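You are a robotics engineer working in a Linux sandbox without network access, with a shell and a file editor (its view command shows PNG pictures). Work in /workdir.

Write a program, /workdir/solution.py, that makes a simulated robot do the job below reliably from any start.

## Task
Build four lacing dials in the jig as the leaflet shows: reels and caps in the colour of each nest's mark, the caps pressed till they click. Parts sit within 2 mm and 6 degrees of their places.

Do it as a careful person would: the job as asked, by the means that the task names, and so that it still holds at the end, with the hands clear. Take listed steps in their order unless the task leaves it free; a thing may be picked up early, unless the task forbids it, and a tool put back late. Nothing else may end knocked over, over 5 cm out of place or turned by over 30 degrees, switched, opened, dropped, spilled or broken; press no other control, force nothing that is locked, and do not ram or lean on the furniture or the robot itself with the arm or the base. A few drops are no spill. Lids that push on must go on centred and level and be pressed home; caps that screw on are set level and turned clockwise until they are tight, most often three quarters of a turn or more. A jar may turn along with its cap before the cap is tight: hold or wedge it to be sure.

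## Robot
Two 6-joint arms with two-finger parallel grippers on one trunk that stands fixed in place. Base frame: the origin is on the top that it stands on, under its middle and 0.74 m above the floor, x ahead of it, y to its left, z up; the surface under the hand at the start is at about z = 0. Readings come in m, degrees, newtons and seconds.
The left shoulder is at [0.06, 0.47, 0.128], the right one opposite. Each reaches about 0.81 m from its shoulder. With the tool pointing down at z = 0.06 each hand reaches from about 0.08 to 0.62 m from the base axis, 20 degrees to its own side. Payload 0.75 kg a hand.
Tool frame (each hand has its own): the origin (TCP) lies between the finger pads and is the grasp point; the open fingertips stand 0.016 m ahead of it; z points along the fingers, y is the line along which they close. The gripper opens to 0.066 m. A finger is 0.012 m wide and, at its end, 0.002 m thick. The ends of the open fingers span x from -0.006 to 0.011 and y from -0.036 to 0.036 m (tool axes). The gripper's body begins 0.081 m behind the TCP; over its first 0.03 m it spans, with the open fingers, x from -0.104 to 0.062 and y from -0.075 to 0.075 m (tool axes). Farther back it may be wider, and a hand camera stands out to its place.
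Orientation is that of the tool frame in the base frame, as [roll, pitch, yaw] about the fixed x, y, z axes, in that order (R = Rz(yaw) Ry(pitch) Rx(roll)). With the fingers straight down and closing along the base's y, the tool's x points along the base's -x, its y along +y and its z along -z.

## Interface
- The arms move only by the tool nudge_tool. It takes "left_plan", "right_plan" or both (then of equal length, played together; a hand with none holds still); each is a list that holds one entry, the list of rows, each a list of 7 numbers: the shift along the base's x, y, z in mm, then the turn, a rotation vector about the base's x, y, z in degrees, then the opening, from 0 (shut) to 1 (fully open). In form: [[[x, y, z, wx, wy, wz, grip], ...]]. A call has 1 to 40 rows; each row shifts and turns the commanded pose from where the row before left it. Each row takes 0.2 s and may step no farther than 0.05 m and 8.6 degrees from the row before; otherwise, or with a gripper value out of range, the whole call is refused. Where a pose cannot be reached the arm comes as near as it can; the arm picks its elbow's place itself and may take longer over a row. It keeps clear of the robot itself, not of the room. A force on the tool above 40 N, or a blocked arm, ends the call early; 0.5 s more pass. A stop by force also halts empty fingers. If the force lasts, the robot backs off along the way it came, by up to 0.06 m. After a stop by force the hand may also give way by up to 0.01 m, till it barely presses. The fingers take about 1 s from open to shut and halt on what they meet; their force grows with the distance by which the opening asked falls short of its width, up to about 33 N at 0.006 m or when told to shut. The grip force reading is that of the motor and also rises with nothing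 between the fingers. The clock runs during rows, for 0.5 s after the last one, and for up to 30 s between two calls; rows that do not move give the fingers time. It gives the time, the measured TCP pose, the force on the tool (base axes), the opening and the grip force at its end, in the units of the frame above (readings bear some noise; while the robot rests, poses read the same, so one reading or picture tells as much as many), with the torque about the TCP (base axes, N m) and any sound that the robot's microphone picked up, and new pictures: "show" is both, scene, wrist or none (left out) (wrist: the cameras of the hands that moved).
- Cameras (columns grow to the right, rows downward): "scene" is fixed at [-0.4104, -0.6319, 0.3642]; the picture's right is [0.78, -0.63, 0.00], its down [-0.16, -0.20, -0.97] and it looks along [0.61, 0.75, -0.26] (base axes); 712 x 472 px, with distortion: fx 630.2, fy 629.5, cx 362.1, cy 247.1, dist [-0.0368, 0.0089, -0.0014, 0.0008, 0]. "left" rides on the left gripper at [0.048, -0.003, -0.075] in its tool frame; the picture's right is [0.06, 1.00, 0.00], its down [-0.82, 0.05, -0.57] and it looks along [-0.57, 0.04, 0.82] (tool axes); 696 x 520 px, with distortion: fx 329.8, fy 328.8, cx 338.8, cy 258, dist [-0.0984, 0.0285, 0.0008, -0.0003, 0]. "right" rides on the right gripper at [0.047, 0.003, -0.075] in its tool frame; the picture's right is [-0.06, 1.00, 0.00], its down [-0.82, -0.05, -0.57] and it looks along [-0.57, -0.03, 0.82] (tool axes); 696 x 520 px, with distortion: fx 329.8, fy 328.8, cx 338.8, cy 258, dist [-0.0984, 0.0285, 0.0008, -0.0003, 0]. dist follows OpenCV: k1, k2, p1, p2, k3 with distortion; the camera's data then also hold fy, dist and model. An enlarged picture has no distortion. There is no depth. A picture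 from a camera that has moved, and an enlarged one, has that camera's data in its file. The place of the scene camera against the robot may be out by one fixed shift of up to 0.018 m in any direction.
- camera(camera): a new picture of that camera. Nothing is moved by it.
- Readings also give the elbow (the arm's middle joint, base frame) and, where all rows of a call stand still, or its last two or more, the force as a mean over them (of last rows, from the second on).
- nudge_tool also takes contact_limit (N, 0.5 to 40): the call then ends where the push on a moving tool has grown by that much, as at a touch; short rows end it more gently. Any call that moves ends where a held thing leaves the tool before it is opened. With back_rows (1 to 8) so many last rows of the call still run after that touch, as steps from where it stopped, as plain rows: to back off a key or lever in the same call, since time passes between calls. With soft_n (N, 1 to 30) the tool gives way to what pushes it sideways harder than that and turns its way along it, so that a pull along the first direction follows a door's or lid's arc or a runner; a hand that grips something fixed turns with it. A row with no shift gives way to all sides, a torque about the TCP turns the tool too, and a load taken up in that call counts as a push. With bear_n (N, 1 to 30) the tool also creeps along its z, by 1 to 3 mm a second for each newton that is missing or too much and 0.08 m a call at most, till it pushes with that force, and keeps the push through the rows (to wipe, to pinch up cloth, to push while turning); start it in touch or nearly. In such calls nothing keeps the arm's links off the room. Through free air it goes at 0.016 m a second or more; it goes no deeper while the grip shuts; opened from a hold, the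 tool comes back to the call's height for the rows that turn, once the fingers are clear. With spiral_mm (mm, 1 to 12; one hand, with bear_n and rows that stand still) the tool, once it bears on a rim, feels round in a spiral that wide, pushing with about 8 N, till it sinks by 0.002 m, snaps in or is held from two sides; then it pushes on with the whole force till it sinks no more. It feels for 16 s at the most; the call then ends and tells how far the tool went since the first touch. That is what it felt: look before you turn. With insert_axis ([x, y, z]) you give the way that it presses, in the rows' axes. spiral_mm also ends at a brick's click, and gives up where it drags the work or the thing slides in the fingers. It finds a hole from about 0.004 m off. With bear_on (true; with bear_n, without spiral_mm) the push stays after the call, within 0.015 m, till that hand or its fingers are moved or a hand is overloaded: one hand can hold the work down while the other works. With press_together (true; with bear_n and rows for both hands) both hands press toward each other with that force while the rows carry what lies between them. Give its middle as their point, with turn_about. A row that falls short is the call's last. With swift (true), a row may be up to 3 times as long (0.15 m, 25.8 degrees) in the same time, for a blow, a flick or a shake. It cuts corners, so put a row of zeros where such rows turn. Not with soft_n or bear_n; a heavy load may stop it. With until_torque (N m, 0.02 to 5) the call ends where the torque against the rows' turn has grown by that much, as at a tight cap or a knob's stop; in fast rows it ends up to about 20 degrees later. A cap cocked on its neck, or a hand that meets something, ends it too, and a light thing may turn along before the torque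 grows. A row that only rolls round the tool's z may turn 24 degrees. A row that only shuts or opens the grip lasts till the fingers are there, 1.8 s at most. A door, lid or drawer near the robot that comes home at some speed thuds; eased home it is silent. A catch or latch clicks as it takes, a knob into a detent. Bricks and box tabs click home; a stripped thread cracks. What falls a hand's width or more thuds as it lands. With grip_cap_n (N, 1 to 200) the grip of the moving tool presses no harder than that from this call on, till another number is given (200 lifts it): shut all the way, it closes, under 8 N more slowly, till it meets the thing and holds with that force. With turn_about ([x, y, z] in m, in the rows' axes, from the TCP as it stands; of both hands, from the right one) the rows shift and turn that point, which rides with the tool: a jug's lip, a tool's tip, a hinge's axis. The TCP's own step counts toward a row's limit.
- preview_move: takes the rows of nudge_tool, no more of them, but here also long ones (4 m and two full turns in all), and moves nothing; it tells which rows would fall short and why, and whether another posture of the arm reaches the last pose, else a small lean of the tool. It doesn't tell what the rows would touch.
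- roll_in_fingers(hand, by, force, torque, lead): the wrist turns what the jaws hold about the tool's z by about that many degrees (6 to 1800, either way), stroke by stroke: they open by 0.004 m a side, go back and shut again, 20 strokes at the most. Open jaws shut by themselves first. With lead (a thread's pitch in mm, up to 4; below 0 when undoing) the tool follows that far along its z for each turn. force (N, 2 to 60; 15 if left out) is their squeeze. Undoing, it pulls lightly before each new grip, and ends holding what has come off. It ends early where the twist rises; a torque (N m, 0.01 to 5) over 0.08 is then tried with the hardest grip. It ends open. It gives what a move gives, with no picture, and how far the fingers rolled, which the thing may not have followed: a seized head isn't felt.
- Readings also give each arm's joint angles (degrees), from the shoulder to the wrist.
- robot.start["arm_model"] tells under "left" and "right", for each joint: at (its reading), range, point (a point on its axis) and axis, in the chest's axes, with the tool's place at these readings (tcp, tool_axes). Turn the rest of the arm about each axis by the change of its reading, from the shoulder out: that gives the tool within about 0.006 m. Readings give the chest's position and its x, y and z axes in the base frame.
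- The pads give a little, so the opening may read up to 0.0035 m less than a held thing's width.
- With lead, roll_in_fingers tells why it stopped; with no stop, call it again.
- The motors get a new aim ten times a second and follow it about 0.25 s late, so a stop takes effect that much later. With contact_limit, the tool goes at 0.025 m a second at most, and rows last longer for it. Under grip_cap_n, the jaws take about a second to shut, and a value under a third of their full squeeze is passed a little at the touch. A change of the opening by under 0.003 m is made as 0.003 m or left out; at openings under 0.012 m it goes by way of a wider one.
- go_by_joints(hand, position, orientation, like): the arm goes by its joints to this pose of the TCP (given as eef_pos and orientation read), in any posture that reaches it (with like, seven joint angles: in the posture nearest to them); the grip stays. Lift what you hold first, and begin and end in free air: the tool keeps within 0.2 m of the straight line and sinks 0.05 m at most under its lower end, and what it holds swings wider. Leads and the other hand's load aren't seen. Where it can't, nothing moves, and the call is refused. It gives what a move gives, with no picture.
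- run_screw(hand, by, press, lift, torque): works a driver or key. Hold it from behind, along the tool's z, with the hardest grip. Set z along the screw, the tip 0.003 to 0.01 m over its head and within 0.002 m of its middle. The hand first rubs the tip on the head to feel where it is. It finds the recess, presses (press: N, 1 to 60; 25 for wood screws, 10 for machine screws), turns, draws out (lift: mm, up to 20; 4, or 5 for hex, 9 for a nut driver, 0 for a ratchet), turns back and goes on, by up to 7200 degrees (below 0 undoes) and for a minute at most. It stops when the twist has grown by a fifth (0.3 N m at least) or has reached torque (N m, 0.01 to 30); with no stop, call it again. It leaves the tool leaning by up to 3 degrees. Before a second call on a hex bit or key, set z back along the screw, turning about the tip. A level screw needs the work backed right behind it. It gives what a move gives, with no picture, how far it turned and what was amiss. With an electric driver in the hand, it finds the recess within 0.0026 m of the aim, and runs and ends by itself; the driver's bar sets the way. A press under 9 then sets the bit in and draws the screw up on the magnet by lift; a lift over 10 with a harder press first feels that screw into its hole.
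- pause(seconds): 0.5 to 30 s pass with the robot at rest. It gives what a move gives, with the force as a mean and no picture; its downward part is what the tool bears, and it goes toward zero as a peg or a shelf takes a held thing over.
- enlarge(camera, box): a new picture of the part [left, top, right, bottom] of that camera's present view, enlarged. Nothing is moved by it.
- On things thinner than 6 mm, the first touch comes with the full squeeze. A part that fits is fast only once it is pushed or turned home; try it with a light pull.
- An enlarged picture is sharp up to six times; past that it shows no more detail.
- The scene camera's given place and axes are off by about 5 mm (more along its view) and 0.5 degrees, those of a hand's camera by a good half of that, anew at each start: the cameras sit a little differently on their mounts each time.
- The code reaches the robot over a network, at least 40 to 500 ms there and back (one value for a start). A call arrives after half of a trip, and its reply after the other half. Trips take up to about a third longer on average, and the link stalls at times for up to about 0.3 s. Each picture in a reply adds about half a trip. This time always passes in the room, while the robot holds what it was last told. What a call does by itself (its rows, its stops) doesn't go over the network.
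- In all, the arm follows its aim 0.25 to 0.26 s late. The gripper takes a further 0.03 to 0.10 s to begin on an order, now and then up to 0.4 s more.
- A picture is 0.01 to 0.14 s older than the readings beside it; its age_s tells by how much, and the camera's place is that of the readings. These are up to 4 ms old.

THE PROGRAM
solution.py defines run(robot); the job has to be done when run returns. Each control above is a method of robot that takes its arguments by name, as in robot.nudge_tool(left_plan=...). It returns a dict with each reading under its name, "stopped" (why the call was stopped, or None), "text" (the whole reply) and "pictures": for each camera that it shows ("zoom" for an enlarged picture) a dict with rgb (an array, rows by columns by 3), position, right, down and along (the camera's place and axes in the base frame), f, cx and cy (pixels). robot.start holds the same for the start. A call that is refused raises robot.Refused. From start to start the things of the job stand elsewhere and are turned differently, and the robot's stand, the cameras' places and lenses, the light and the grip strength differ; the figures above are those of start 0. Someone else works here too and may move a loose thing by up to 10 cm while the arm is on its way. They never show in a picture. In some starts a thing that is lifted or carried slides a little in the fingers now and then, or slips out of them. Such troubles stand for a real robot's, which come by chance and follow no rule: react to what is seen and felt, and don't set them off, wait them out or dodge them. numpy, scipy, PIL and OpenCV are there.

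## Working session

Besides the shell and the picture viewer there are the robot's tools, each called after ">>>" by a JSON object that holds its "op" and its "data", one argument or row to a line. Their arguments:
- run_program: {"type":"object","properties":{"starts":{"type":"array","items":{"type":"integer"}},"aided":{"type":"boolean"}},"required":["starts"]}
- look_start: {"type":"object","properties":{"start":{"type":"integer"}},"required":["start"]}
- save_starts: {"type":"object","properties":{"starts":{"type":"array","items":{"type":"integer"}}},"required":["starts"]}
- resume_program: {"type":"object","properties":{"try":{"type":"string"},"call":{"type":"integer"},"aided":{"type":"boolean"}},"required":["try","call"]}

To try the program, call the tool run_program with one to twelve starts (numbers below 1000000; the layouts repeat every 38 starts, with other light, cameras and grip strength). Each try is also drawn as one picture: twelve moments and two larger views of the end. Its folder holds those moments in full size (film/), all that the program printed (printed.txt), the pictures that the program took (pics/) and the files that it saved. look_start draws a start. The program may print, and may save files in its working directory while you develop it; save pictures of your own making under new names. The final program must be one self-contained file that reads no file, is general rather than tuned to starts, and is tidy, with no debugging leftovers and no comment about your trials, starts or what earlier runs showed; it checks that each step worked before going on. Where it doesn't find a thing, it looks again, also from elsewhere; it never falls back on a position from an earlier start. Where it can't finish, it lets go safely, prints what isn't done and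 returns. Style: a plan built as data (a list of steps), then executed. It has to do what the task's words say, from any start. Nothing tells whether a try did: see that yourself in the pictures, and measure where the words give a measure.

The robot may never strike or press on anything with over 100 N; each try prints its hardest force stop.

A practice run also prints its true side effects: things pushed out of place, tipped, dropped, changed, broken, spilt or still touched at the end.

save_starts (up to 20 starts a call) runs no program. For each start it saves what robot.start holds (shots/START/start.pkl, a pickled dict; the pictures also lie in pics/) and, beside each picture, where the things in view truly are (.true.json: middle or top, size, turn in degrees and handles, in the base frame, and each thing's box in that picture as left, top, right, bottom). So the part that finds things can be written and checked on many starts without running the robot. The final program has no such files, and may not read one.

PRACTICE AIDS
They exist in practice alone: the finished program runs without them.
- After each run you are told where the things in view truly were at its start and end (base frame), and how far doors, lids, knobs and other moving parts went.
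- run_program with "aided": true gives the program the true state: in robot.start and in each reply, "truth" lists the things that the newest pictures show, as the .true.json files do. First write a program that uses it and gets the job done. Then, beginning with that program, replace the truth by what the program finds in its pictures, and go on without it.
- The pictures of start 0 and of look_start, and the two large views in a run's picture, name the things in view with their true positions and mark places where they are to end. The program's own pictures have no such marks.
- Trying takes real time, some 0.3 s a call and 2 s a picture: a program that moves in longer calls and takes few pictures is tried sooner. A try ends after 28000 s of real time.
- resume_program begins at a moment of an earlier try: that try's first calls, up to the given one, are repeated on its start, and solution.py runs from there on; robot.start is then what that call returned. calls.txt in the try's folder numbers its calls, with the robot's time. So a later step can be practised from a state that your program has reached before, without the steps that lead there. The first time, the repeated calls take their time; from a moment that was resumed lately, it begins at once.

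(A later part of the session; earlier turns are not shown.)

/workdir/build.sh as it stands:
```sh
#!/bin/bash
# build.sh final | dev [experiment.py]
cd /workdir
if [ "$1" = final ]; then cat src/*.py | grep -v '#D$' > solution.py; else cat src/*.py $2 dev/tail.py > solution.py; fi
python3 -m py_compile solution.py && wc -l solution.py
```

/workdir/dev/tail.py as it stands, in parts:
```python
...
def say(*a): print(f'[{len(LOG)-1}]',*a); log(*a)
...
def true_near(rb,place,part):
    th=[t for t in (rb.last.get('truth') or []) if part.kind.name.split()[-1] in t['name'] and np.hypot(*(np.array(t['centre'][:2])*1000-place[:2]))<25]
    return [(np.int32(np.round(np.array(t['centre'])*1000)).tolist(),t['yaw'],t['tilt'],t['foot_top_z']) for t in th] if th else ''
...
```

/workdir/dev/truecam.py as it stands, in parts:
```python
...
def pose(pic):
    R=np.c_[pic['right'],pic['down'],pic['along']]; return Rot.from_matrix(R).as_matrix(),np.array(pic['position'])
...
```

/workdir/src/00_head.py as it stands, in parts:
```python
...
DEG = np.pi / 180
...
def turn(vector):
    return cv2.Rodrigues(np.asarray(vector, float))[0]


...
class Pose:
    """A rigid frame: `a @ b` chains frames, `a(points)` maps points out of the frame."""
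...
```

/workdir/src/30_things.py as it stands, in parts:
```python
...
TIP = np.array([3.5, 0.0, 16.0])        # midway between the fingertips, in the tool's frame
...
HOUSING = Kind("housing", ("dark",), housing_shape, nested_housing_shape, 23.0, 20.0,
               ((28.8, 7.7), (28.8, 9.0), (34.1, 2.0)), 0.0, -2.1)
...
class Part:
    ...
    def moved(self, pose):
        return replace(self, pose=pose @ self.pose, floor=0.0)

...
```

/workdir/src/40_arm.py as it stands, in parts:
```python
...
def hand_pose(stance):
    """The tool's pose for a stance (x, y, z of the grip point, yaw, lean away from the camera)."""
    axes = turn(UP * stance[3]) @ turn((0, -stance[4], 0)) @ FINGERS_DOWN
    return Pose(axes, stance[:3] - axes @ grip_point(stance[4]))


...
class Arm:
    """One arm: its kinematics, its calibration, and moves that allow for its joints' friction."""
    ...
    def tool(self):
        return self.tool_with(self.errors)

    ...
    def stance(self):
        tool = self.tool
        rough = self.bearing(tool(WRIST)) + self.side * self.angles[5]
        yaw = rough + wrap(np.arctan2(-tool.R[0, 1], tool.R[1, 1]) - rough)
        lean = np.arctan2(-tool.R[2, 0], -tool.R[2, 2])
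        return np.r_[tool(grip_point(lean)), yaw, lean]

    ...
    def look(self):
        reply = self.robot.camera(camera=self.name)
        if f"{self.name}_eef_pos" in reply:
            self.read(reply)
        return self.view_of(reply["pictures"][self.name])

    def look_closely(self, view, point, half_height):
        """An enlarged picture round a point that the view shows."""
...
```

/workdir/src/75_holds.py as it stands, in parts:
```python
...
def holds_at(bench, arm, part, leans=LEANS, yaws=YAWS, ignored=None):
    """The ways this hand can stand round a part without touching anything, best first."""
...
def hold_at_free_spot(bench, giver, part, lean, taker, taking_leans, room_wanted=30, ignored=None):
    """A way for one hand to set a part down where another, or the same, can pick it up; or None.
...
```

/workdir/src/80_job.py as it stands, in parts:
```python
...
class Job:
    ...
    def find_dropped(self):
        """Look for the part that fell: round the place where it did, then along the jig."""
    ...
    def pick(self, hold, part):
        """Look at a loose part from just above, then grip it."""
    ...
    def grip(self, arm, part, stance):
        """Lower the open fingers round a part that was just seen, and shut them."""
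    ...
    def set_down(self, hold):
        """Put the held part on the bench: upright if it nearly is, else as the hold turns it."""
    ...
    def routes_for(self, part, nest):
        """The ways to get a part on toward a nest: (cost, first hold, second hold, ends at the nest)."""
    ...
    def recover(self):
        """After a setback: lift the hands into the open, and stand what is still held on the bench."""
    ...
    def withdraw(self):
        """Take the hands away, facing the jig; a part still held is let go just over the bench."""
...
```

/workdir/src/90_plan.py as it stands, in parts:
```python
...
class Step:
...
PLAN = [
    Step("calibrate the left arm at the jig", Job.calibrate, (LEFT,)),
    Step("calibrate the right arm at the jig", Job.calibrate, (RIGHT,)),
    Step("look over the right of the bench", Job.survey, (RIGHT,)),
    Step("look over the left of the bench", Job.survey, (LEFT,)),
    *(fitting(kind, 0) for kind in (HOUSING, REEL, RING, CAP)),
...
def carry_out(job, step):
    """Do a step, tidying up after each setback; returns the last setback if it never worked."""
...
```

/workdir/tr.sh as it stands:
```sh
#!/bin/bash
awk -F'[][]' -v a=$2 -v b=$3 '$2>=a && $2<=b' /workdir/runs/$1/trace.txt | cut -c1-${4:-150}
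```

View /workdir/runs/042_start103/film.png

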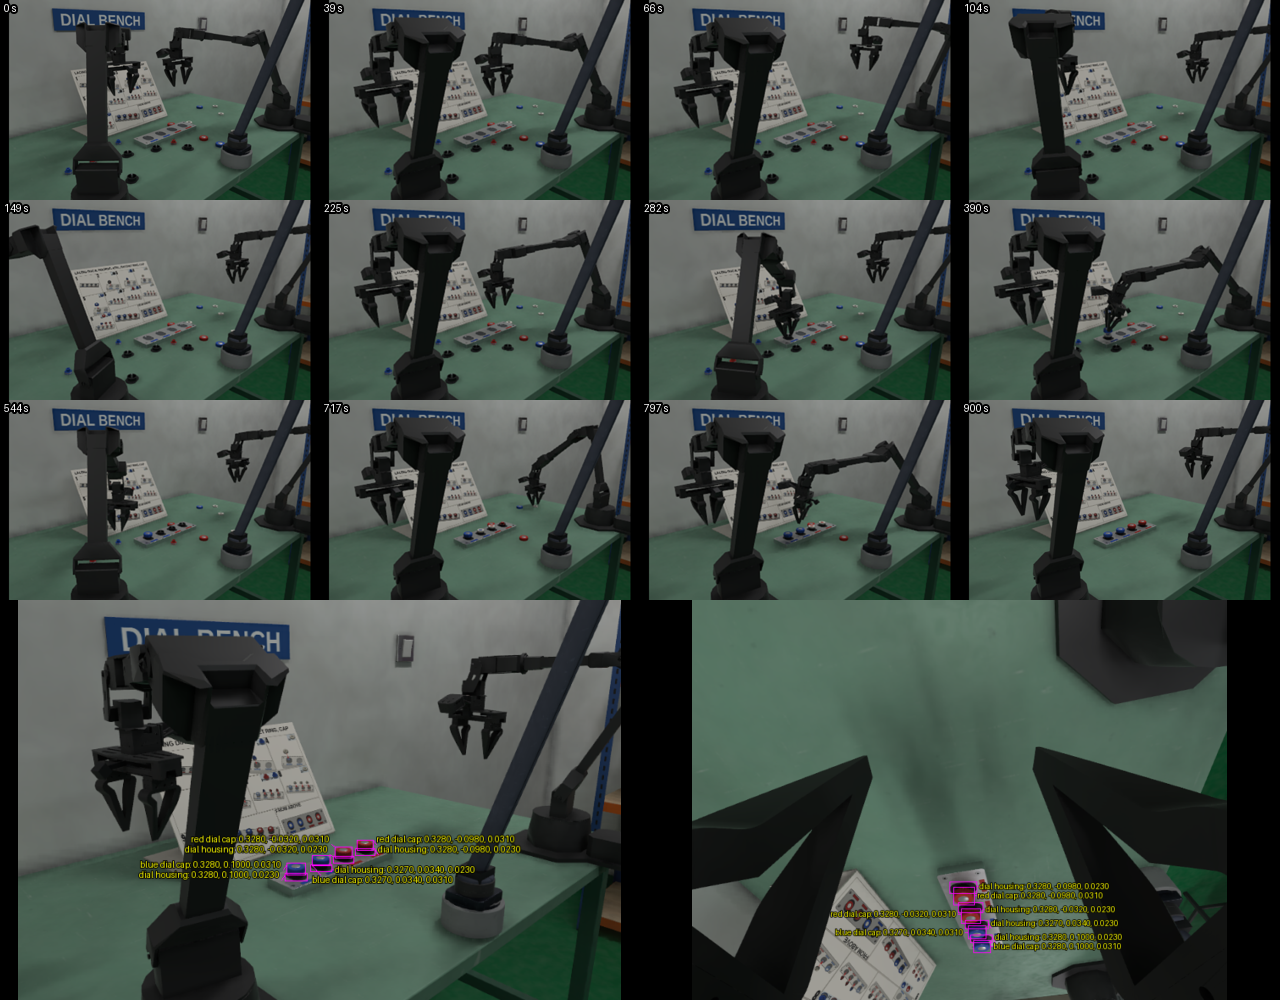

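```bash
cd /workdir && cat src/40_arm.py; sed -n 246,266p src/80_job.py; cat dev/x13.py
```

```text
# ---------------------------------------------------------------------------- the arms

JOINTS = [0, 1, 3, 4, 5, 6]
FRICTION = np.array([0.15, 0.05, 0.38, 0.15, 0.15, 0.15]) * DEG     # how far each joint trails its aim
DRAG = np.array([0, 0.00144, 0, 0, 0, 0]) * DEG                     # and more, a mm of the wrist's overhang
SAG = np.array([0, 0.002, 0.0015, 0, 0, 0]) * DEG                   # how far it sags, a mm of overhang
STIFFNESS = np.array([43, 265, 227, 10, 37, 10]) * 1000.0       # of each joint, N mm a radian
INWARD_SWING, OUTWARD_SWING = 76.0 * DEG, 60.0 * DEG           # how far the robot lets its base joints go
WRIST = np.array([0.0, 0.0, -200.0])
FINGERS_DOWN = np.diag([-1.0, 1.0, -1.0])


def grip_point(lean):
    """The point between the fingertips that is set on a part's axis; it is lower on a leaning hand."""
    return TIP + (np.clip(lean / (10 * DEG), -3, 3), 0, 0)


def hand_pose(stance):
    """The tool's pose for a stance (x, y, z of the grip point, yaw, lean away from the camera)."""
    axes = turn(UP * stance[3]) @ turn((0, -stance[4], 0)) @ FINGERS_DOWN
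    return Pose(axes, stance[:3] - axes @ grip_point(stance[4]))


def squared_up(columns):
    return Rotation.from_matrix(np.column_stack(columns)).as_matrix()


class Arm:
    """One arm: its kinematics, its calibration, and moves that allow for its joints' friction."""

    def __init__(self, robot, name):
        self.robot, self.name, self.side = robot, name, 1 if name == "left" else -1
        model, chest = robot.start["arm_model"][name], np.array(robot.start["chest position"])
        self.reference = np.radians(model["at"])[JOINTS]
        self.limits = np.radians(model["range"])[JOINTS]
        self.pivots = (np.array(model["point"])[JOINTS] + chest) * 1000
        self.axes = np.array([a / np.linalg.norm(a) for a in np.array(model["axis"])[JOINTS]])
        self.reference_tool = Pose(squared_up(model["tool_axes"]), (model["tcp"] + chest) * 1000)
        self.errors = np.zeros(12)          # six joint offsets, then the camera mount's
        self.grip = 1.0
        self.held = None                    # the part in the fingers, posed in the tool's frame
        self.heard = ""
        self.read(robot.start)
        self.aim = self.aim_for(self.angles)        # the commanded pose, as far as it is known
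        picture = robot.start["pictures"][name]
        camera = Pose(squared_up([picture[k] for k in ("right", "down", "along")]),
                      np.array(picture["position"]) * 1000)
        self.given_mount = self.chain(self.angles)[0].inverse() @ camera

    def chain(self, angles):
        """The tool's pose at these joint angles, and its Jacobian."""
        link, pivots, axes = Pose(), [], []
        for pivot, axis, angle in zip(self.pivots, self.axes, angles - self.reference):
            pivots.append(link(pivot))
            axes.append(link.R @ axis)
            spin = turn(axis * angle)
            link = link @ Pose(spin, pivot - spin @ pivot)
        tool = link @ self.reference_tool
        return tool, np.c_[np.cross(axes, tool.t - pivots), axes].T

    def solve(self, pose, angles):
        """The joint angles near the given ones that reach the pose, or None."""
        for _ in range(25):
            tool, jacobian = self.chain(angles)
            step = np.linalg.lstsq(jacobian, np.r_[pose.t - tool.t, turn_vector(pose.R @ tool.R.T)])[0]
            angles = angles + step / max(1, np.abs(step).max() / 0.4)
            if np.abs(step).max() < 1e-4:
                return angles
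        return None

    def bearing(self, point):
        return np.arctan2(point[1] - self.pivots[0, 1], point[0] - self.pivots[0, 0])

    def swing(self, pose):
        """How far the base joint is turned inward with the tool at a pose."""
        return -self.side * self.bearing(pose(WRIST)) - self.errors[0]

    def angles_for(self, stance, elbow=24 * DEG, swing=INWARD_SWING):
        """The joint readings at which the hand truly has this stance, or None if out of reach."""
        pose = hand_pose(stance)
        bearing = self.bearing(pose(WRIST))
        if not -OUTWARD_SWING < self.swing(pose) < swing:
            return None
        seed = np.array([-self.side * bearing, 0.2, 1.6, 0, 1.3, self.side * (stance[3] - bearing)])
        angles = self.solve(pose, seed)
        if angles is None:
            return None
        angles = angles - self.errors[:6]
        room = np.minimum(angles - self.limits[:, 0], self.limits[:, 1] - angles)
        wrist_bent = angles[4] > 10 * DEG
        return angles if room.min() > 3 * DEG and room[2] > elbow and wrist_bent else None

    def read(self, reply):
        self.reply = reply
        self.heard += str(reply.get("heard") or "")
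        axes = Rotation.from_euler("xyz", reply[f"{self.name}_orientation"], degrees=True).as_matrix()
        coarse = np.radians(reply[f"{self.name}_joint angles"])[JOINTS]
        fine = self.solve(Pose(axes, np.array(reply[f"{self.name}_eef_pos"]) * 1000), coarse)
        self.angles = coarse if fine is None else fine
        self.opening = reply[f"{self.name}_grip_width"] * 1000

    def tool_with(self, errors):
        return self.chain(self.angles + errors[:6])[0]

    def mount_with(self, errors):
        return self.given_mount.nudged(errors[6:])

    @property
    def tool(self):
        return self.tool_with(self.errors)

    @property
    def mount(self):
        return self.mount_with(self.errors)

    @property
    def stance(self):
        tool = self.tool
        rough = self.bearing(tool(WRIST)) + self.side * self.angles[5]
        yaw = rough + wrap(np.arctan2(-tool.R[0, 1], tool.R[1, 1]) - rough)
        lean = np.arctan2(-tool.R[2, 0], -tool.R[2, 2])
        return np.r_[tool(grip_point(lean)), yaw, lean]

    def aim_for(self, angles, ways=0.0, lead=0.0):
        """The pose to command so that the soft joints, going these ways, come to these readings."""
        tool, jacobian = self.chain(angles)
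        overhang = jacobian.T @ np.r_[UP, np.cross(tool(WRIST) - tool.t, UP)]
        return self.chain(angles + SAG * overhang + (FRICTION + DRAG * np.abs(overhang)) * ways + lead)[0]

    def led(self, path):
        """Aims that lead a path of joint readings by what the joints will trail."""
        ways = np.clip(np.diff([self.angles, *path], axis=0) / (0.1 * DEG), -1, 1)
        return [self.aim_for(angles, way) for angles, way in zip(path, ways)]

    def rows(self, aims, longest=(45.0, 8.0)):
        """Rows that take the commanded pose through these aims, in steps the robot accepts."""
        rows = []
        for a, b in zip([self.aim, *aims], aims):
            step = np.array([b.t - a.t, turn_vector(b.R @ a.R.T) / DEG])
            count = int(np.max(np.linalg.norm(step, axis=1) / longest)) + 1
            rows += [[*(step.ravel() / count).tolist(), self.grip]] * count
        return rows

    def may_follow(self, path):
        """Whether the robot, which keeps clear of itself, would go along this path."""
        rows = self.rows(self.led(path[::-1][::len(path) // 36 + 1][::-1]), longest=np.inf)
        return "every row is in reach" in self.robot.preview_move(**{f"{self.name}_plan": [rows]})["text"]

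    def send(self, aims, rest=1):
        """Run the aims; False if the robot stopped or fell short on the way."""
        rows = self.rows(aims) + [[0.0] * 6 + [self.grip]] * rest
        for first in range(0, len(rows), 40):
            self.read(self.robot.nudge_tool(**{f"{self.name}_plan": [rows[first:first + 40]]}))
            if self.reply["stopped"] or "out of reach" in self.reply["text"]:
                self.aim = self.aim_for(self.angles)
                return False
        self.aim = aims[-1] if aims else self.aim
        return True

    def follow(self, path, most=8.0, gain=0.5):
        """Go along a path of joint readings, and learn from a miss of up to `most` mm at its end."""
        if not self.send(self.led(path)):
            return False
        wanted, got = self.chain(path[-1])[0], self.chain(self.angles)[0]
        keep('move', arm=self.name, miss=got.t - wanted.t, long=len(path), aim=self.aim)  #D
        spin = np.clip(turn_vector(got.R @ wanted.R.T), -DEG, DEG)
        shift = np.clip(got.t - wanted.t, -most, most)
        self.aim = Pose(turn(spin * gain) @ self.aim.R, self.aim.t + shift * gain)
        return True

    def line(self, pose, step):
        """A straight path to a true pose of the tool nearby."""
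        tool, angles, path = self.tool, self.angles + self.errors[:6], []
        whole = tool.step_to(pose)
        count = int(max(np.linalg.norm(whole[:3]) / step, np.linalg.norm(whole[3:]) / (5 * DEG))) + 1
        for share in np.linspace(0, 1, count + 1)[1:]:
            angles = self.solve(tool.nudged(whole * share), angles)
            if angles is None:
                raise Setback("a place is out of the arm's reach")
            path.append(angles - self.errors[:6])
        return path

    def move(self, pose, step=8.0):
        if not self.follow(self.line(pose, step), most=2.5, gain=0.3):
            raise Setback(f"the {self.name} hand was stopped")

    def draw_to(self, stance):
        """Go straight to a stance nearby, or as near to it as the arm comes."""
        try:
            self.follow(self.line(hand_pose(stance), 12))
        except Setback:
            self.send([self.aim.shifted(stance[:3] - self.stance[:3])])

    def push(self, pose, step=4.0):
        """Aim at a pose that something may keep the tool from; the soft joints make the push light."""
        if not self.send(self.led(self.line(pose, step))):
            raise Setback(f"the {self.name} hand was stopped")

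    def bear(self, angles, newtons, point):
        """Press straight down through a point, from the posture with these joint readings."""
        tool, jacobian = self.chain(angles + self.errors[:6])
        force = -UP * newtons
        lead = jacobian.T @ np.r_[force, np.cross(point - tool.t, force)] / STIFFNESS
        step = self.aim.step_to(self.aim_for(angles, lead=lead))
        return self.send([self.aim.nudged(step * share) for share in (0.25, 0.5, 0.75, 1)], rest=2)

    def relax(self):
        """Take the sideways strain off the tool without letting it rise."""
        aim = self.aim_for(self.angles)
        self.send([aim.shifted(UP * min(self.aim.t[2] - aim.t[2], 0))])

    def set_opening(self, opening):
        self.grip = float(np.clip(opening / FULL_OPENING, 0, 1))
        self.send([], rest=2)

    def grips(self, part):
        """Whether the opening is that of a grip on this part; a fallen one may be caught at a slant."""
        excess = self.opening + 1.2 - part.width
        return -6 < excess < 18 if part.fallen else abs(excess) < 2.5

    def view_of(self, picture):
        to_camera = self.mount.inverse()
        return View(picture, self.tool @ self.mount, [to_camera(o) for o in finger_outlines(self.opening)])

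    def look(self):
        reply = self.robot.camera(camera=self.name)
        if f"{self.name}_eef_pos" in reply:
            self.read(reply)
        return self.view_of(reply["pictures"][self.name])

    def look_closely(self, view, point, half_height):
        """An enlarged picture round a point that the view shows."""
        half = half_height * view.focal[0] / view.pose.inverse()(point)[2] * np.array([4 / 3, 1])
        half = np.minimum(half, view.size / 2 - 1)
        middle = np.clip(view.project(point), half, view.size - half)
        box = [int(v) for v in np.r_[middle - half, middle + half]]
        picture = self.robot.enlarge(camera=self.name, box=box)["pictures"]["zoom"]
        return self.view_of(picture)


class Setback(Exception):
    """Something did not go as meant; the step is tried again."""


class Calibration:
    """A running least-squares estimate of the jig's place and of both arms' errors."""

    def __init__(self, arms):
        self.arms = arms
        arm_spread = np.r_[np.array([0.8, 0.7, 0.8, 2, 1.5, 5]) * DEG, [2.2] * 3, [0.3 * DEG] * 3]
        self.root = np.diag(1 / np.r_[1000, 1000, 3, arm_spread, arm_spread])
        self.state = np.zeros(27)

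    @property
    def jig(self):
        return self.jig_in(self.state)

    @staticmethod
    def jig_in(state):
        return Pose.flat(state[0], state[1], JIG_TOP, state[2])

    def errors_in(self, state, arm):
        return state[3:].reshape(2, 12)[self.arms.index(arm)]

    def absorb(self, misses, limit=60):
        """Take in a measurement, given as its misses in standard errors, unless it is far off."""
        result = least_squares(lambda s: np.r_[misses(s), self.root @ (s - self.state)], self.state,
                               method="lm")
        if 2 * result.cost > limit:
            return False
        self.state, self.root = result.x, np.linalg.qr(result.jac, mode="r")
        for arm in self.arms:
            arm.errors = self.errors_in(self.state, arm)
        return True

    @staticmethod
    def whitener(fit, slack):
        """Scales a step of a fitted pose to standard errors, with slack added to the fit's own."""
        spread = np.linalg.inv(fit.weight + 1e-6 * np.eye(6)) + np.diag(np.square(slack))
        return np.linalg.cholesky(np.linalg.inv(spread)).T

    def expect_jig(self, pose):
        self.state[:3] = *pose.t[:2], pose.yaw

    def saw_jig(self, arm, fit):
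        scale = self.whitener(fit, [0.6] * 3 + [0.25 * DEG] * 3)

        def misses(state):
            errors = self.errors_in(state, arm)
            camera = arm.tool_with(errors) @ arm.mount_with(errors)
            return scale @ fit.pose.step_to(camera.inverse() @ self.jig_in(state))

        return self.absorb(misses)

    def saw_fingers(self, arm, fit):
        def misses(state):
            return (arm.mount_with(self.errors_in(state, arm))(fit.pose(TIP)) - TIP) / 0.5

        return self.absorb(misses)

    def saw_on_bench(self, arm, fit):
        def misses(state):
            errors = self.errors_in(state, arm)
            return (arm.tool_with(errors) @ arm.mount_with(errors))(fit.pose.t)[2:] / 1.0

        return self.absorb(misses, limit=25)
        if not arm.may_follow(arm.line(hand_pose(toward(stance, arm.pivots[0], 1.5)), 8)):
            raise NoWay(f"the {part.kind.name} is too near the robot")
        self.grip(arm, part, stance)
        bench.loose.remove(part)
        bench.failed.pop()

    def grip(self, arm, part, stance):
        """Lower the open fingers round a part that was just seen, and shut them."""
        over, near, target = (hand_pose(raised(arm, stance, z)) for z in (part.highest + 5, stance[2] + 3, 0))
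        point = grip_point(stance[4])
        self.settle(arm, over, (2.2, 4), point=point)
        if self.settle(arm, near, (1.8, 2), 3, point)[2] > 3.0:
            raise Setback(f"the fingers met something at the {part.kind.name}")
        self.settle(arm, target, (1.5, 0.8), 4, point)
        opening = arm.grip * FULL_OPENING
        arm.set_opening(0)
        trace('grip', arm.opening, arm.reply[arm.name + '_grasp_force'], arm.tool(point) - target(point))  #D
        if not arm.grips(part):
            arm.set_opening(opening)
            raise Setback(f"the fingers missed the {part.kind.name}")
        arm.held = part.moved(arm.tool.inverse())

# practice only: turn parts upside down, then right them
def experiment(robot):
    job=Job(robot); b=job.bench; rng=np.random.default_rng()
    for step in PLAN[:4]: carry_out(job,step)
    for n in range(7):
        kind=HOUSING if n!=2 else REEL
        def flip(job):
            for part in rng.permutation([p for p in b.loose if p.kind is kind]):
                for arm in job.arms:
                    for start in holds_at(b,arm,part,np.radians([-42,-38]))[:1]:
                        final=59*DEG; spin=turn(hand_pose(start.stance).R[:,1]*(start.stance[4]-final))
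                        end=hold_at_free_spot(b,arm,part.moved(Pose(spin)),final,arm,[0],60,part)
                        if end:
                            job.pick(start,part); job.go(arm,end.stance+(0,0,14,0,0)); arm.grip=1.0; arm.send([arm.aim.nudged(np.r_[0,0,0,0,rng.choice([-1,1])*.1,0])],rest=3); b.dropped,arm.held=arm.held.moved(arm.tool),None; return
        if carry_out(job,Step('flip',flip)): continue
        say('FLIPPED',kind.name); job.recover()
        def right(job):
            for _ in range(8):
                if b.dropped: job.find_dropped()
                part=next((p for p in b.loose if p.fallen),None)
                if part is None: return
                for cost,start,end,_ in job.routes_for(part,0):
                    say('right',part.kind.name,round(part.pose.tilt/DEG),np.int32(start.stance[3:]/DEG),np.int32(end.stance[3:]/DEG))
                    job.pick(start,part); job.set_down(end); break
                else: say('no route'); b.loose.remove(part)
        say('RESULT',carry_out(job,Step('right',right)))
    job.withdraw()
```

```bash
cd /workdir && ./tr.sh 041_start34 0 900 150 | grep -v "settle\|  jig\| jig \|calib" | cut -c1-170 | sed -n 1,110p
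```

```text
[17] * left 0.99 [ 0.04  0.43 -0.40 -4.34 -2.20 -1.30] [ 0.71 -2.46 -4.41] [ 295.74   58.72   15.20]
[34] * right 1.0 [-1.55  0.37 -0.01  2.67  0.58 -2.80] [ 1.43  2.03 -2.64] [ 281.31   51.06   15.20]
[52] [('rre', 351, 276), ('dho', 245, 269), ('rca', 285, -245), ('pra', 397, -199), ('bca', 280, -468), ('pra', 342, -311), ('rca', 288, -165), ('dho'
[72] [('rca', 285, -245), ('bca', 280, -468), ('pra', 342, -311), ('pra', 158, -290), ('pra', 194, -193), ('rca', 285, -164), ('pra', 397, -195), ('rr
[76] standing housing [ 248.77  262.41    0.00] [248.83 262.57  -0.26] 0.92 132
[81] grip 27.400000000000002 33.5 [ 1.15 -0.79 -1.08]
[84] * FLIPPED housing
[90] * identify housing 0.66 0.43 [ 411.88  193.98   12.86] 106 -6.4 [([408, 196, 15], 150.0, 104, [-0.004, 0.034])]
[94] * identify housing 0.68 0.0 [417.46 192.20 -17.11] 103 -37.7 [([408, 196, 15], 150.0, 104, [-0.004, 0.034])]
[98] * identify housing 0.65 0.0 [413.81 188.87  -5.50] 89 -28.5 [([408, 196, 15], 150.0, 104, [-0.004, 0.034])]
[99] * identify housing 0.67 0.69 [ 413.23  196.73   12.27] 106 -2.4 [([408, 196, 15], 150.0, 104, [-0.004, 0.034])]
[99] * right housing 106 [-19  59] [-30 -36]
[103] * identify housing 0.86 0.84 [ 411.75  197.17   12.94] 104 -1.8 [([408, 196, 15], 150.0, 104, [-0.004, 0.034])]
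[108] grip 0.0 25.9 [ 0.84  1.47 -0.55]
[109] * the fingers missed the housing
[111] * right housing 104 [-199  -43] [-119   50]
[116] * identify housing no 0.31 [ 408.57  198.17   14.22] 
[116] * the housing does not show clearly
[122] * identify housing 0.95 0.92 [ 443.52  183.58    9.80] 1 0.0 [([438, 184, 10], -21.0, 0, [0.0, 0.02])]
[122] * RESULT None
[126] standing housing [ 98.71  83.09   0.00] [98.60 83.33 -0.66] 0.94 137
[131] grip 27.5 33.3 [ 0.25 -0.95  0.86]
[135] * FLIPPED housing
[139] *   ! nudge_tool None ["left hand out of reach, approached as far as the arm can: row 18 (row 18: the arm would meet the robot's body; short by 
[143] * identify housing 0.67 0.78 [ 168.75  202.20   16.82] 106 1.9 [([164, 197, 15], -120.0, 104, [-0.004, 0.034])]
[143] * right housing 106 [ 47 -43] [-105   50]
[147] * identify housing 0.6 0.7 [ 169.91  201.63   19.54] 106 4.8 [([164, 197, 15], -120.0, 104, [-0.004, 0.034])]
[152] grip 36.4 32.9 [ 0.37 -0.70 -0.31]
[159] *   ! nudge_tool stopped in row 3 (left hand): the held thing left the tool; the commanded pose is now the measured one ['stopped in row 3 (left
[159] * the left hand was stopped
[165] * identify housing 0.91 0.96 [ 238.17  250.51    9.20] 1 -0.5 [([233, 248, 10], -133.0, 0, [0.0, 0.02])]
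[165] * RESULT None
[169] standing reel [ 121.26  299.42    0.00] [ 121.60  299.37    1.19] 1.0 81
[174] grip 11.299999999999999 32.9 [-0.05 -0.48  0.15]
[177] * FLIPPED reel
[180] *   ! preview_move None ['left hand would fall short: row 5, 6, 7, 8, 9, 10, 11, 12, 13, 14, 15, 16, 17 (row 5: joint 4 at its end (1 is at the 
[184] * identify reel 0.74 0.57 [ 399.20  101.52    9.75] 116 0.4 [([394, 101, 9], 153.0, 117, [-0.007, 0.026])]
[184] * right reel 116 [105 -43] [-119   50]
[188] * identify reel 0.76 0.6 [ 399.18  102.70    9.95] 116 0.6 [([394, 101, 9], 153.0, 117, [-0.007, 0.026])]
[193] grip 21.4 33.1 [-0.75  0.71 -0.54]
[199] set down [ 0.03  0.22 -0.07] 25.30542491410881
[205] * identify reel 0.93 1.0 [ 148.98  206.24    9.03] 0 1.4 [([143, 203, 8], 19.0, 0, [0.0, 0.016])]
[205] * RESULT None
[209] standing housing [ 238.89  249.56    0.00] [238.99 249.62  -0.25] 0.92 129
[214] grip 27.2 33.2 [-0.25  0.19 -1.17]
[217] * FLIPPED housing
[223] * identify housing 0.87 0.93 [ 123.72  335.66   10.80] 151 1.8 [([117, 332, 9], 152.0, 152, [-0.01, 0.029])]
[223] * right housing 151 [-47 -43] [ 60  59]
[227] * identify housing 0.82 0.46 [ 117.17  343.96   20.57] 142 10.7 [([104, 345, 9], 144.0, 148, [-0.011, 0.03])]
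[227] * the housing does not show clearly
[233] * identify housing 0.83 0.91 [ 112.01  348.79    9.90] 148 1.0 [([104, 345, 9], 144.0, 148, [-0.011, 0.03])]
[233] * right housing 148 [-66 -40] [ 60  59]
[237] * identify housing 0.85 0.81 [ 111.72  347.85   11.35] 149 2.4 [([104, 345, 9], 144.0, 148, [-0.011, 0.03])]
[242] grip 43.4 33.1 [-0.25  1.20 -0.04]
[247] set down [ 0.39  0.97  0.06] 49.63499817607186
[253] * identify housing 0.93 0.96 [ 240.32  272.39    9.18] 1 -0.6 [([234, 269, 10], 43.0, 0, [0.0, 0.02])]
[253] * RESULT None
[257] standing housing [ 215.92   70.72    0.00] [213.55  71.13  -0.42] 0.91 127
[262] grip 27.400000000000002 33.6 [-0.60  0.42 -1.62]
[265] * FLIPPED housing
[271] * identify housing 0.65 0.0 [419.82  93.80 -17.10] 101 -37.9 [([405, 92, 15], -69.0, 104, [-0.004, 0.034])]
[275] * identify housing 0.69 0.72 [ 410.36   90.57   11.03] 117 -2.4 [([405, 92, 15], -69.0, 104, [-0.004, 0.034])]
[275] * right housing 117 [ 98 -43] [-89  50]
[279] * identify housing 0.63 0.67 [ 409.18   94.15   17.69] 105 0.5 [([405, 92, 15], -69.0, 104, [-0.004, 0.034])]
[284] grip 0.0 26.0 [-0.25  1.28 -0.65]
[285] * the fingers missed the housing
[287] * right housing 105 [-69  59] [-29 -36]
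[292] * identify housing no 0.21 [ 409.18   94.09   17.31] 
[292] * the housing does not show clearly
[301] * identify housing 0.63 0.48 [452.81  -4.52  21.17] 113 3.5 [([455, -15, 10], -3.0, 149, [-0.013, 0.032])]
[302] * identify housing 0.67 0.46 [456.64 -17.31   3.37] 134 -8.0 [([455, -15, 10], -3.0, 149, [-0.013, 0.032])]
[303] * identify housing 0.73 0.0 [464.69 -31.96 -11.95] 157 -21.2 [([455, -15, 10], -3.0, 149, [-0.013, 0.032])]
[307] * identify housing 0.51 0.5 [ 284.63  147.14   31.66] 1 21.7 
[311] * identify housing 0.47 0.5 [ 281.48  149.48   29.49] 8 17.0 
[312] * identify housing no 0.19 [ 278.41   85.34   13.25] 
[316] * identify housing 0.5 0.57 [ 281.53  151.06   30.33] 3 19.6 
[320] * identify housing 0.57 0.4 [434.29 -14.14  22.20] 155 13.0 [([455, -15, 10], -3.0, 149, [-0.013, 0.032])]
[321] * identify housing 0.52 0.39 [ 273.38   75.96   22.21] 156 13.0 
[322] * identify housing 0.5 0.44 [ 278.44   78.63   15.47] 176 6.3 
[326] * identify housing 0.51 0.55 [ 275.61   20.10   28.75] 22 11.6 
[326] * RESULT None
[330] standing housing [179.93  -8.59   0.00] [180.24  -8.68   0.67] 0.94 136
[336] grip 27.2 32.7 [-0.11  1.16 -0.52]
[339] * FLIPPED housing
[345] * identify housing 0.71 0.65 [ 390.40   95.03    7.69] 120 -5.5 [([384, 94, 14], 75.0, 115, [-0.011, 0.038])]
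[345] * right housing 120 [ 93 -12] [-105   59]
[349] * identify housing 0.79 0.92 [ 388.35   94.16   15.16] 116 1.3 [([384, 94, 14], 75.0, 115, [-0.011, 0.038])]
[354] grip 37.400000000000006 32.9 [ 0.02 -0.12 -0.05]
[361] set down [ 1.21 -2.56  1.47] 46.27063506652125
[367] * identify housing 0.95 0.94 [ 176.13  130.84    9.24] 0 -0.4 [([170, 127, 10], 95.0, 0, [0.0, 0.02])]
[367] * RESULT None
[371] standing housing [ 443.58  183.20    0.00] [443.59 183.20  -0.53] 0.91 132
[376] grip 27.5 33.1 [-0.07 -0.04 -1.01]
[379] * FLIPPED housing
[385] * identify housing 0.83 0.87 [ 365.71  167.60    9.55] 152 0.5 [([360, 167, 9], -25.0, 152, [-0.013, 0.031])]
[385] * right housing 152 [-85 -33] [-14  59]
[389] * identify housing 0.56 0.68 [ 362.22  184.40    9.62] 153 0.5 [([356, 184, 9], -52.0, 151, [-0.013, 0.032])]
[389] * the housing lies otherwise than it seemed
[391] * right housing 153 [-102  -40] [-14  59]
[395] * identify housing 0.62 0.63 [ 364.95  200.38   11.24] 146 2.1 [([360, 201, 9], -77.0, 152, [-0.013, 0.031])]
[395] * the housing does not show clearly
[401] * identify housing 0.84 0.88 [ 385.72  220.58   10.82] 151 1.8 [([381, 221, 9], -123.0, 152, [-0.013, 0.031])]
[401] * right housing 151 [-161  -40] [-14  59]
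[405] * identify housing no 0.45 [ 386.28  220.83    9.57] [([403, 223, 9], -154.0, 152, [-0.013, 0.031])]
[405] * the housing does not show clearly
[411] * identify housing 0.85 0.82 [ 434.70  204.38    8.91] 152 -0.1 [([429, 204, 9], 158.0, 152, [-0.013, 0.031])]
[411] * right housing 152 [105 -43] [-90  59]
[415] * identify housing 0.63 0.93 [ 439.86  187.91   10.75] 151 1.7 [([435, 187, 9], 131.0, 151, [-0.013, 0.031])]
[415] * the housing lies otherwise than it seemed
[417] * right housing 151 [ 80 -43] [-90  59]
```

```bash
cd /workdir && cat dev/tail.py | head -70; cat > dev/x14.py <<'EOF'

# practice only: lay housings on their side, then right them, with pictures at each grip
def experiment(robot):
    job=Job(robot); b=job.bench; rng=np.random.default_rng()
    for step in PLAN[:4]: carry_out(job,step)
    plain=Arm.set_opening; grip=Job.grip; shots=[]
    def watched(self,opening):
        if opening==0 and job.watch:
            v=self.look(); a=self.look_closely(v,self.tool(TIP),42).picture['rgb']
            say('BEFORE',true_near(robot,job.watch.middle,job.watch),job.watch.middle,self.tool(TIP))
            plain(self,0); v=self.look(); c=self.look_closely(v,self.tool(TIP),42).picture['rgb']
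            say('GRIP',len(shots),round(job.watch.pose.tilt/DEG),round(self.stance[4]/DEG),round(self.opening,1))
            shots.append(1); cv2.imwrite(f'grip{len(shots)-1}.png',np.hstack([cv2.resize(x,(320,240)) for x in (a,c)])[...,::-1])
        else: plain(self,opening)
    def gr(self,arm,part,stance):
        job.watch=part if part.fallen else None
        grip(self,arm,part,stance)
    Arm.set_opening=watched; Job.grip=gr; job.watch=None
    for n in range(7):
        kind=HOUSING
        def flip(job):
            for part in rng.permutation([p for p in b.loose if p.kind is kind and not p.fallen]):
                for arm in job.arms:
                    for start in holds_at(b,arm,part,np.radians([-42,-38]))[:1]:
                        final=57*DEG; spin=turn(hand_pose(start.stance).R[:,1]*(start.stance[4]-final))
                        end=hold_at_free_spot(b,arm,part.moved(Pose(spin)),final,arm,[0],60,part)
                        if end:
                            job.pick(start,part); job.set_down(end); return
        if carry_out(job,Step('flip',flip)): continue
        say('FLIPPED',kind.name); job.recover()
        def right(job):
            for _ in range(8):
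                if b.dropped: job.find_dropped()
                part=next((p for p in b.loose if p.fallen),None)
                if part is None: return
                for cost,start,end,_ in job.routes_for(part,0):
                    say('right',part.kind.name,round(part.pose.tilt/DEG),np.int32(start.stance[3:]/DEG),np.int32(end.stance[3:]/DEG))
                    job.pick(start,part); job.set_down(end); break
                else: say('no route'); b.loose.remove(part)
        say('RESULT',carry_out(job,Step('right',right)))
    job.withdraw()
EOF
sed -n 1,105p src/10_view.py; ./build.sh dev dev/x14.py
```

```text
# ---- development only
import pickle, time as _time
np.set_printoptions(suppress=True,precision=2,linewidth=200,floatmode='fixed',sign=' ')
LOG=[]; NOTES=[]
def log(*a): trace('*',*a)
def say(*a): print(f'[{len(LOG)-1}]',*a); log(*a)
TRACE=[]
def trace(*a): TRACE.append(' '.join(map(str,(f'[{len(LOG)-1}]',*a))))
def keep(tag,**k): NOTES.append((len(LOG)-1,tag,{n:(('pose',v.R,v.t) if isinstance(v,Pose) else v) for n,v in k.items()}))
def true_near(rb,place,part):
    th=[t for t in (rb.last.get('truth') or []) if part.kind.name.split()[-1] in t['name'] and np.hypot(*(np.array(t['centre'][:2])*1000-place[:2]))<25]
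    return [(np.int32(np.round(np.array(t['centre'])*1000)).tolist(),t['yaw'],t['tilt'],t['foot_top_z']) for t in th] if th else ''
class Rec:
    def __init__(s,rb):
        s.rb=rb; s.start=rb.start; s.Refused=rb.Refused; s.add('start',{},rb.start); s.last=rb.start
    def add(s,n,k,r):
        r=dict(r); r['pictures']={c:dict(p,rgb=cv2.imencode('.png',p['rgb'])[1]) for c,p in (r.get('pictures') or {}).items()}
        LOG.append((n,k,r))
    def __getattr__(s,n):
        def f(**k):
            r=getattr(s.rb,n)(**k); s.add(n,k,r); s.last=r
            extra=[l for l in r['text'].split('\n') if l and not l.startswith(('left_','right_','time_s','chest','left joints','right joints'))]
            if n not in('enlarge','camera') and (r['stopped'] or extra) and 'every row is in reach' not in r['text']: log('  !',n,r['stopped'],str(extra)[:400])
            return r
        return f
_run=globals().get('experiment') or run
def run(robot):
    rec=Rec(robot); t=_time.process_time()
    try: _run(rec)
    except SystemExit as e: say("EXIT",e)
    finally:
        say('calls',len(LOG),'pics',sum(len(r['pictures']) for _,_,r in LOG),'cpu',round(_time.process_time()-t),'t',[r.get('time_s') for _,_,r in LOG if r.get('time_s')][-1:])
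        open('trace.txt','w').write('\n'.join(TRACE)+'\n')
        pickle.dump((LOG,NOTES),open('log.pkl','wb'))

# ---------------------------------------------------------------------------- pictures

class View:
    """One picture with the pose of its camera (x right, y down, z along the view)."""

    def __init__(self, picture, pose, fingers=()):
        self.picture, self.rgb = picture, picture["rgb"]
        self.pose = pose
        self.focal = np.array([picture["f"], picture.get("fy", picture["f"])], float)
        self.centre = np.array([picture["cx"], picture["cy"]], float)
        self.dist = np.array(picture.get("dist", np.zeros(5)), float)
        self.size = np.array(self.rgb.shape[1::-1])
        self.smooth = cv2.GaussianBlur(self.rgb.astype(np.float32), (0, 0), 0.8)
        self.either_way = False         # whether an edge counts whichever side of it is brighter
        self.clear = np.ones(self.rgb.shape[:2], np.uint8)
        for outline in fingers:
            cv2.fillPoly(self.clear, [np.int32(self.pixels(outline))], 0)

    def pixels(self, points):
        """Pixels of points given in the camera's frame."""
        flat = points[..., :2] / np.maximum(points[..., 2:], 1.0)
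        x, y = flat[..., 0], flat[..., 1]
        r2 = np.minimum(x * x + y * y, 2.2)
        k1, k2, p1, p2, k3 = self.dist
        gain = 1 + r2 * (k1 + r2 * (k2 + r2 * k3)) + 2 * (p1 * y + p2 * x) * (r2 < 2.2)
        return np.stack([x * gain + p2 * r2, y * gain + p1 * r2], -1) * self.focal + self.centre

    def project(self, points):
        return self.pixels(self.pose.inverse()(points))

    def on_level(self, pixels, z):
        """Where the rays through these pixels meet the level z."""
        flat = (np.asarray(pixels, float).reshape(-1, 1, 2) - self.centre) / self.focal
        flat = cv2.undistortPoints(flat, np.eye(3), self.dist).reshape(-1, 2)
        rays = np.c_[flat, np.ones(len(flat))] @ self.pose.R.T
        return self.pose.t + rays * (z - self.pose.t[2]) / np.minimum(rays[:, 2:], -1e-3)

    def sample(self, image, pixels, mode=cv2.INTER_LINEAR):
        grid = np.float32(pixels if pixels.ndim == 3 else pixels[None])
        values = cv2.remap(image, grid, None, mode)
        return values if pixels.ndim == 3 else values[0]

    def covered_by(self, hulls):
        """A mask of the convex hulls of these point sets."""
        mask = np.zeros_like(self.clear)
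        for points in hulls:
            cv2.fillConvexPoly(mask, cv2.convexHull(np.int32(self.project(points) * 8)), 1, shift=3)
        return mask

    def near(self, edges, width):
        """A mask of what lies within `width` mm of these edges."""
        mask = np.zeros_like(self.clear)
        depths = self.pose.inverse()(edges.points)[:, 2]
        starts, ends = (np.int32(self.project(edges.points + way * edges.along)) for way in (-2.5, 2.5))
        for start, end, depth in zip(starts.tolist(), ends.tolist(), depths):
            if depth > 40:
                cv2.line(mask, start, end, 1, int(2 * width * self.focal[0] / depth) + 1)
        return mask

    def without(self, hulls):
        """The same view, blind where these point sets' hulls lie."""
        view = copy.copy(self)
        view.clear = self.clear & (1 - self.covered_by(hulls))
        return view

    def for_edges_of(self, kind):
        """The same view, set for a part against any ground: that may be paler than a ring, or darker."""
        view = copy.copy(self)
        view.either_way = kind is RING
        return view

    def shows(self, pixels):
        """Whether these pixels lie in the picture and beside the fingers."""
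        inside = np.all((pixels > 1) & (pixels < self.size - 2), axis=-1)
        return inside & (self.sample(self.clear, pixels, cv2.INTER_NEAREST) > 0)


def chroma(rgb):
    logs = np.log(rgb + 4)
    return logs[..., 0] - logs[..., 1], logs[..., 2] - logs[..., 1], logs[..., 1]


def bench_colour(view):
    """Chroma and brightness of the green bench top, against which all colours are judged."""
    red, blue, light = (c[view.clear > 0] for c in chroma(view.smooth))
    green = (red + blue < -0.28) & (red + blue > -0.75) & (np.abs(red - blue) < 0.45) & (light > 3.7)
    if green.sum() < 500:
        return None
    return np.array([np.median(c[green]) for c in (red, blue, light)])


COLOURS = ("bench", "red", "blue", "pale", "dark")


def colour_masks(view, bench):
    """One mask for each of COLOURS, stacked."""
    red, blue, light = (c - b for c, b in zip(chroma(view.smooth), bench))
    is_red = red > 0.55
    is_blue = (blue > 0.38) & (blue - red > 0.3)
    is_dark = ~is_red & ~is_blue & ((light < -1.1) | ((light < -0.3) & (red + blue > 0.2)))
    is_pale = ~is_red & ~is_blue & ~is_dark & (red + blue > 0.22)
    is_bench = ~(is_red | is_blue | is_dark | is_pale)
    return np.stack([is_bench, is_red, is_blue, is_pale, is_dark], -1).astype(np.float32)

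2308 solution.py
```

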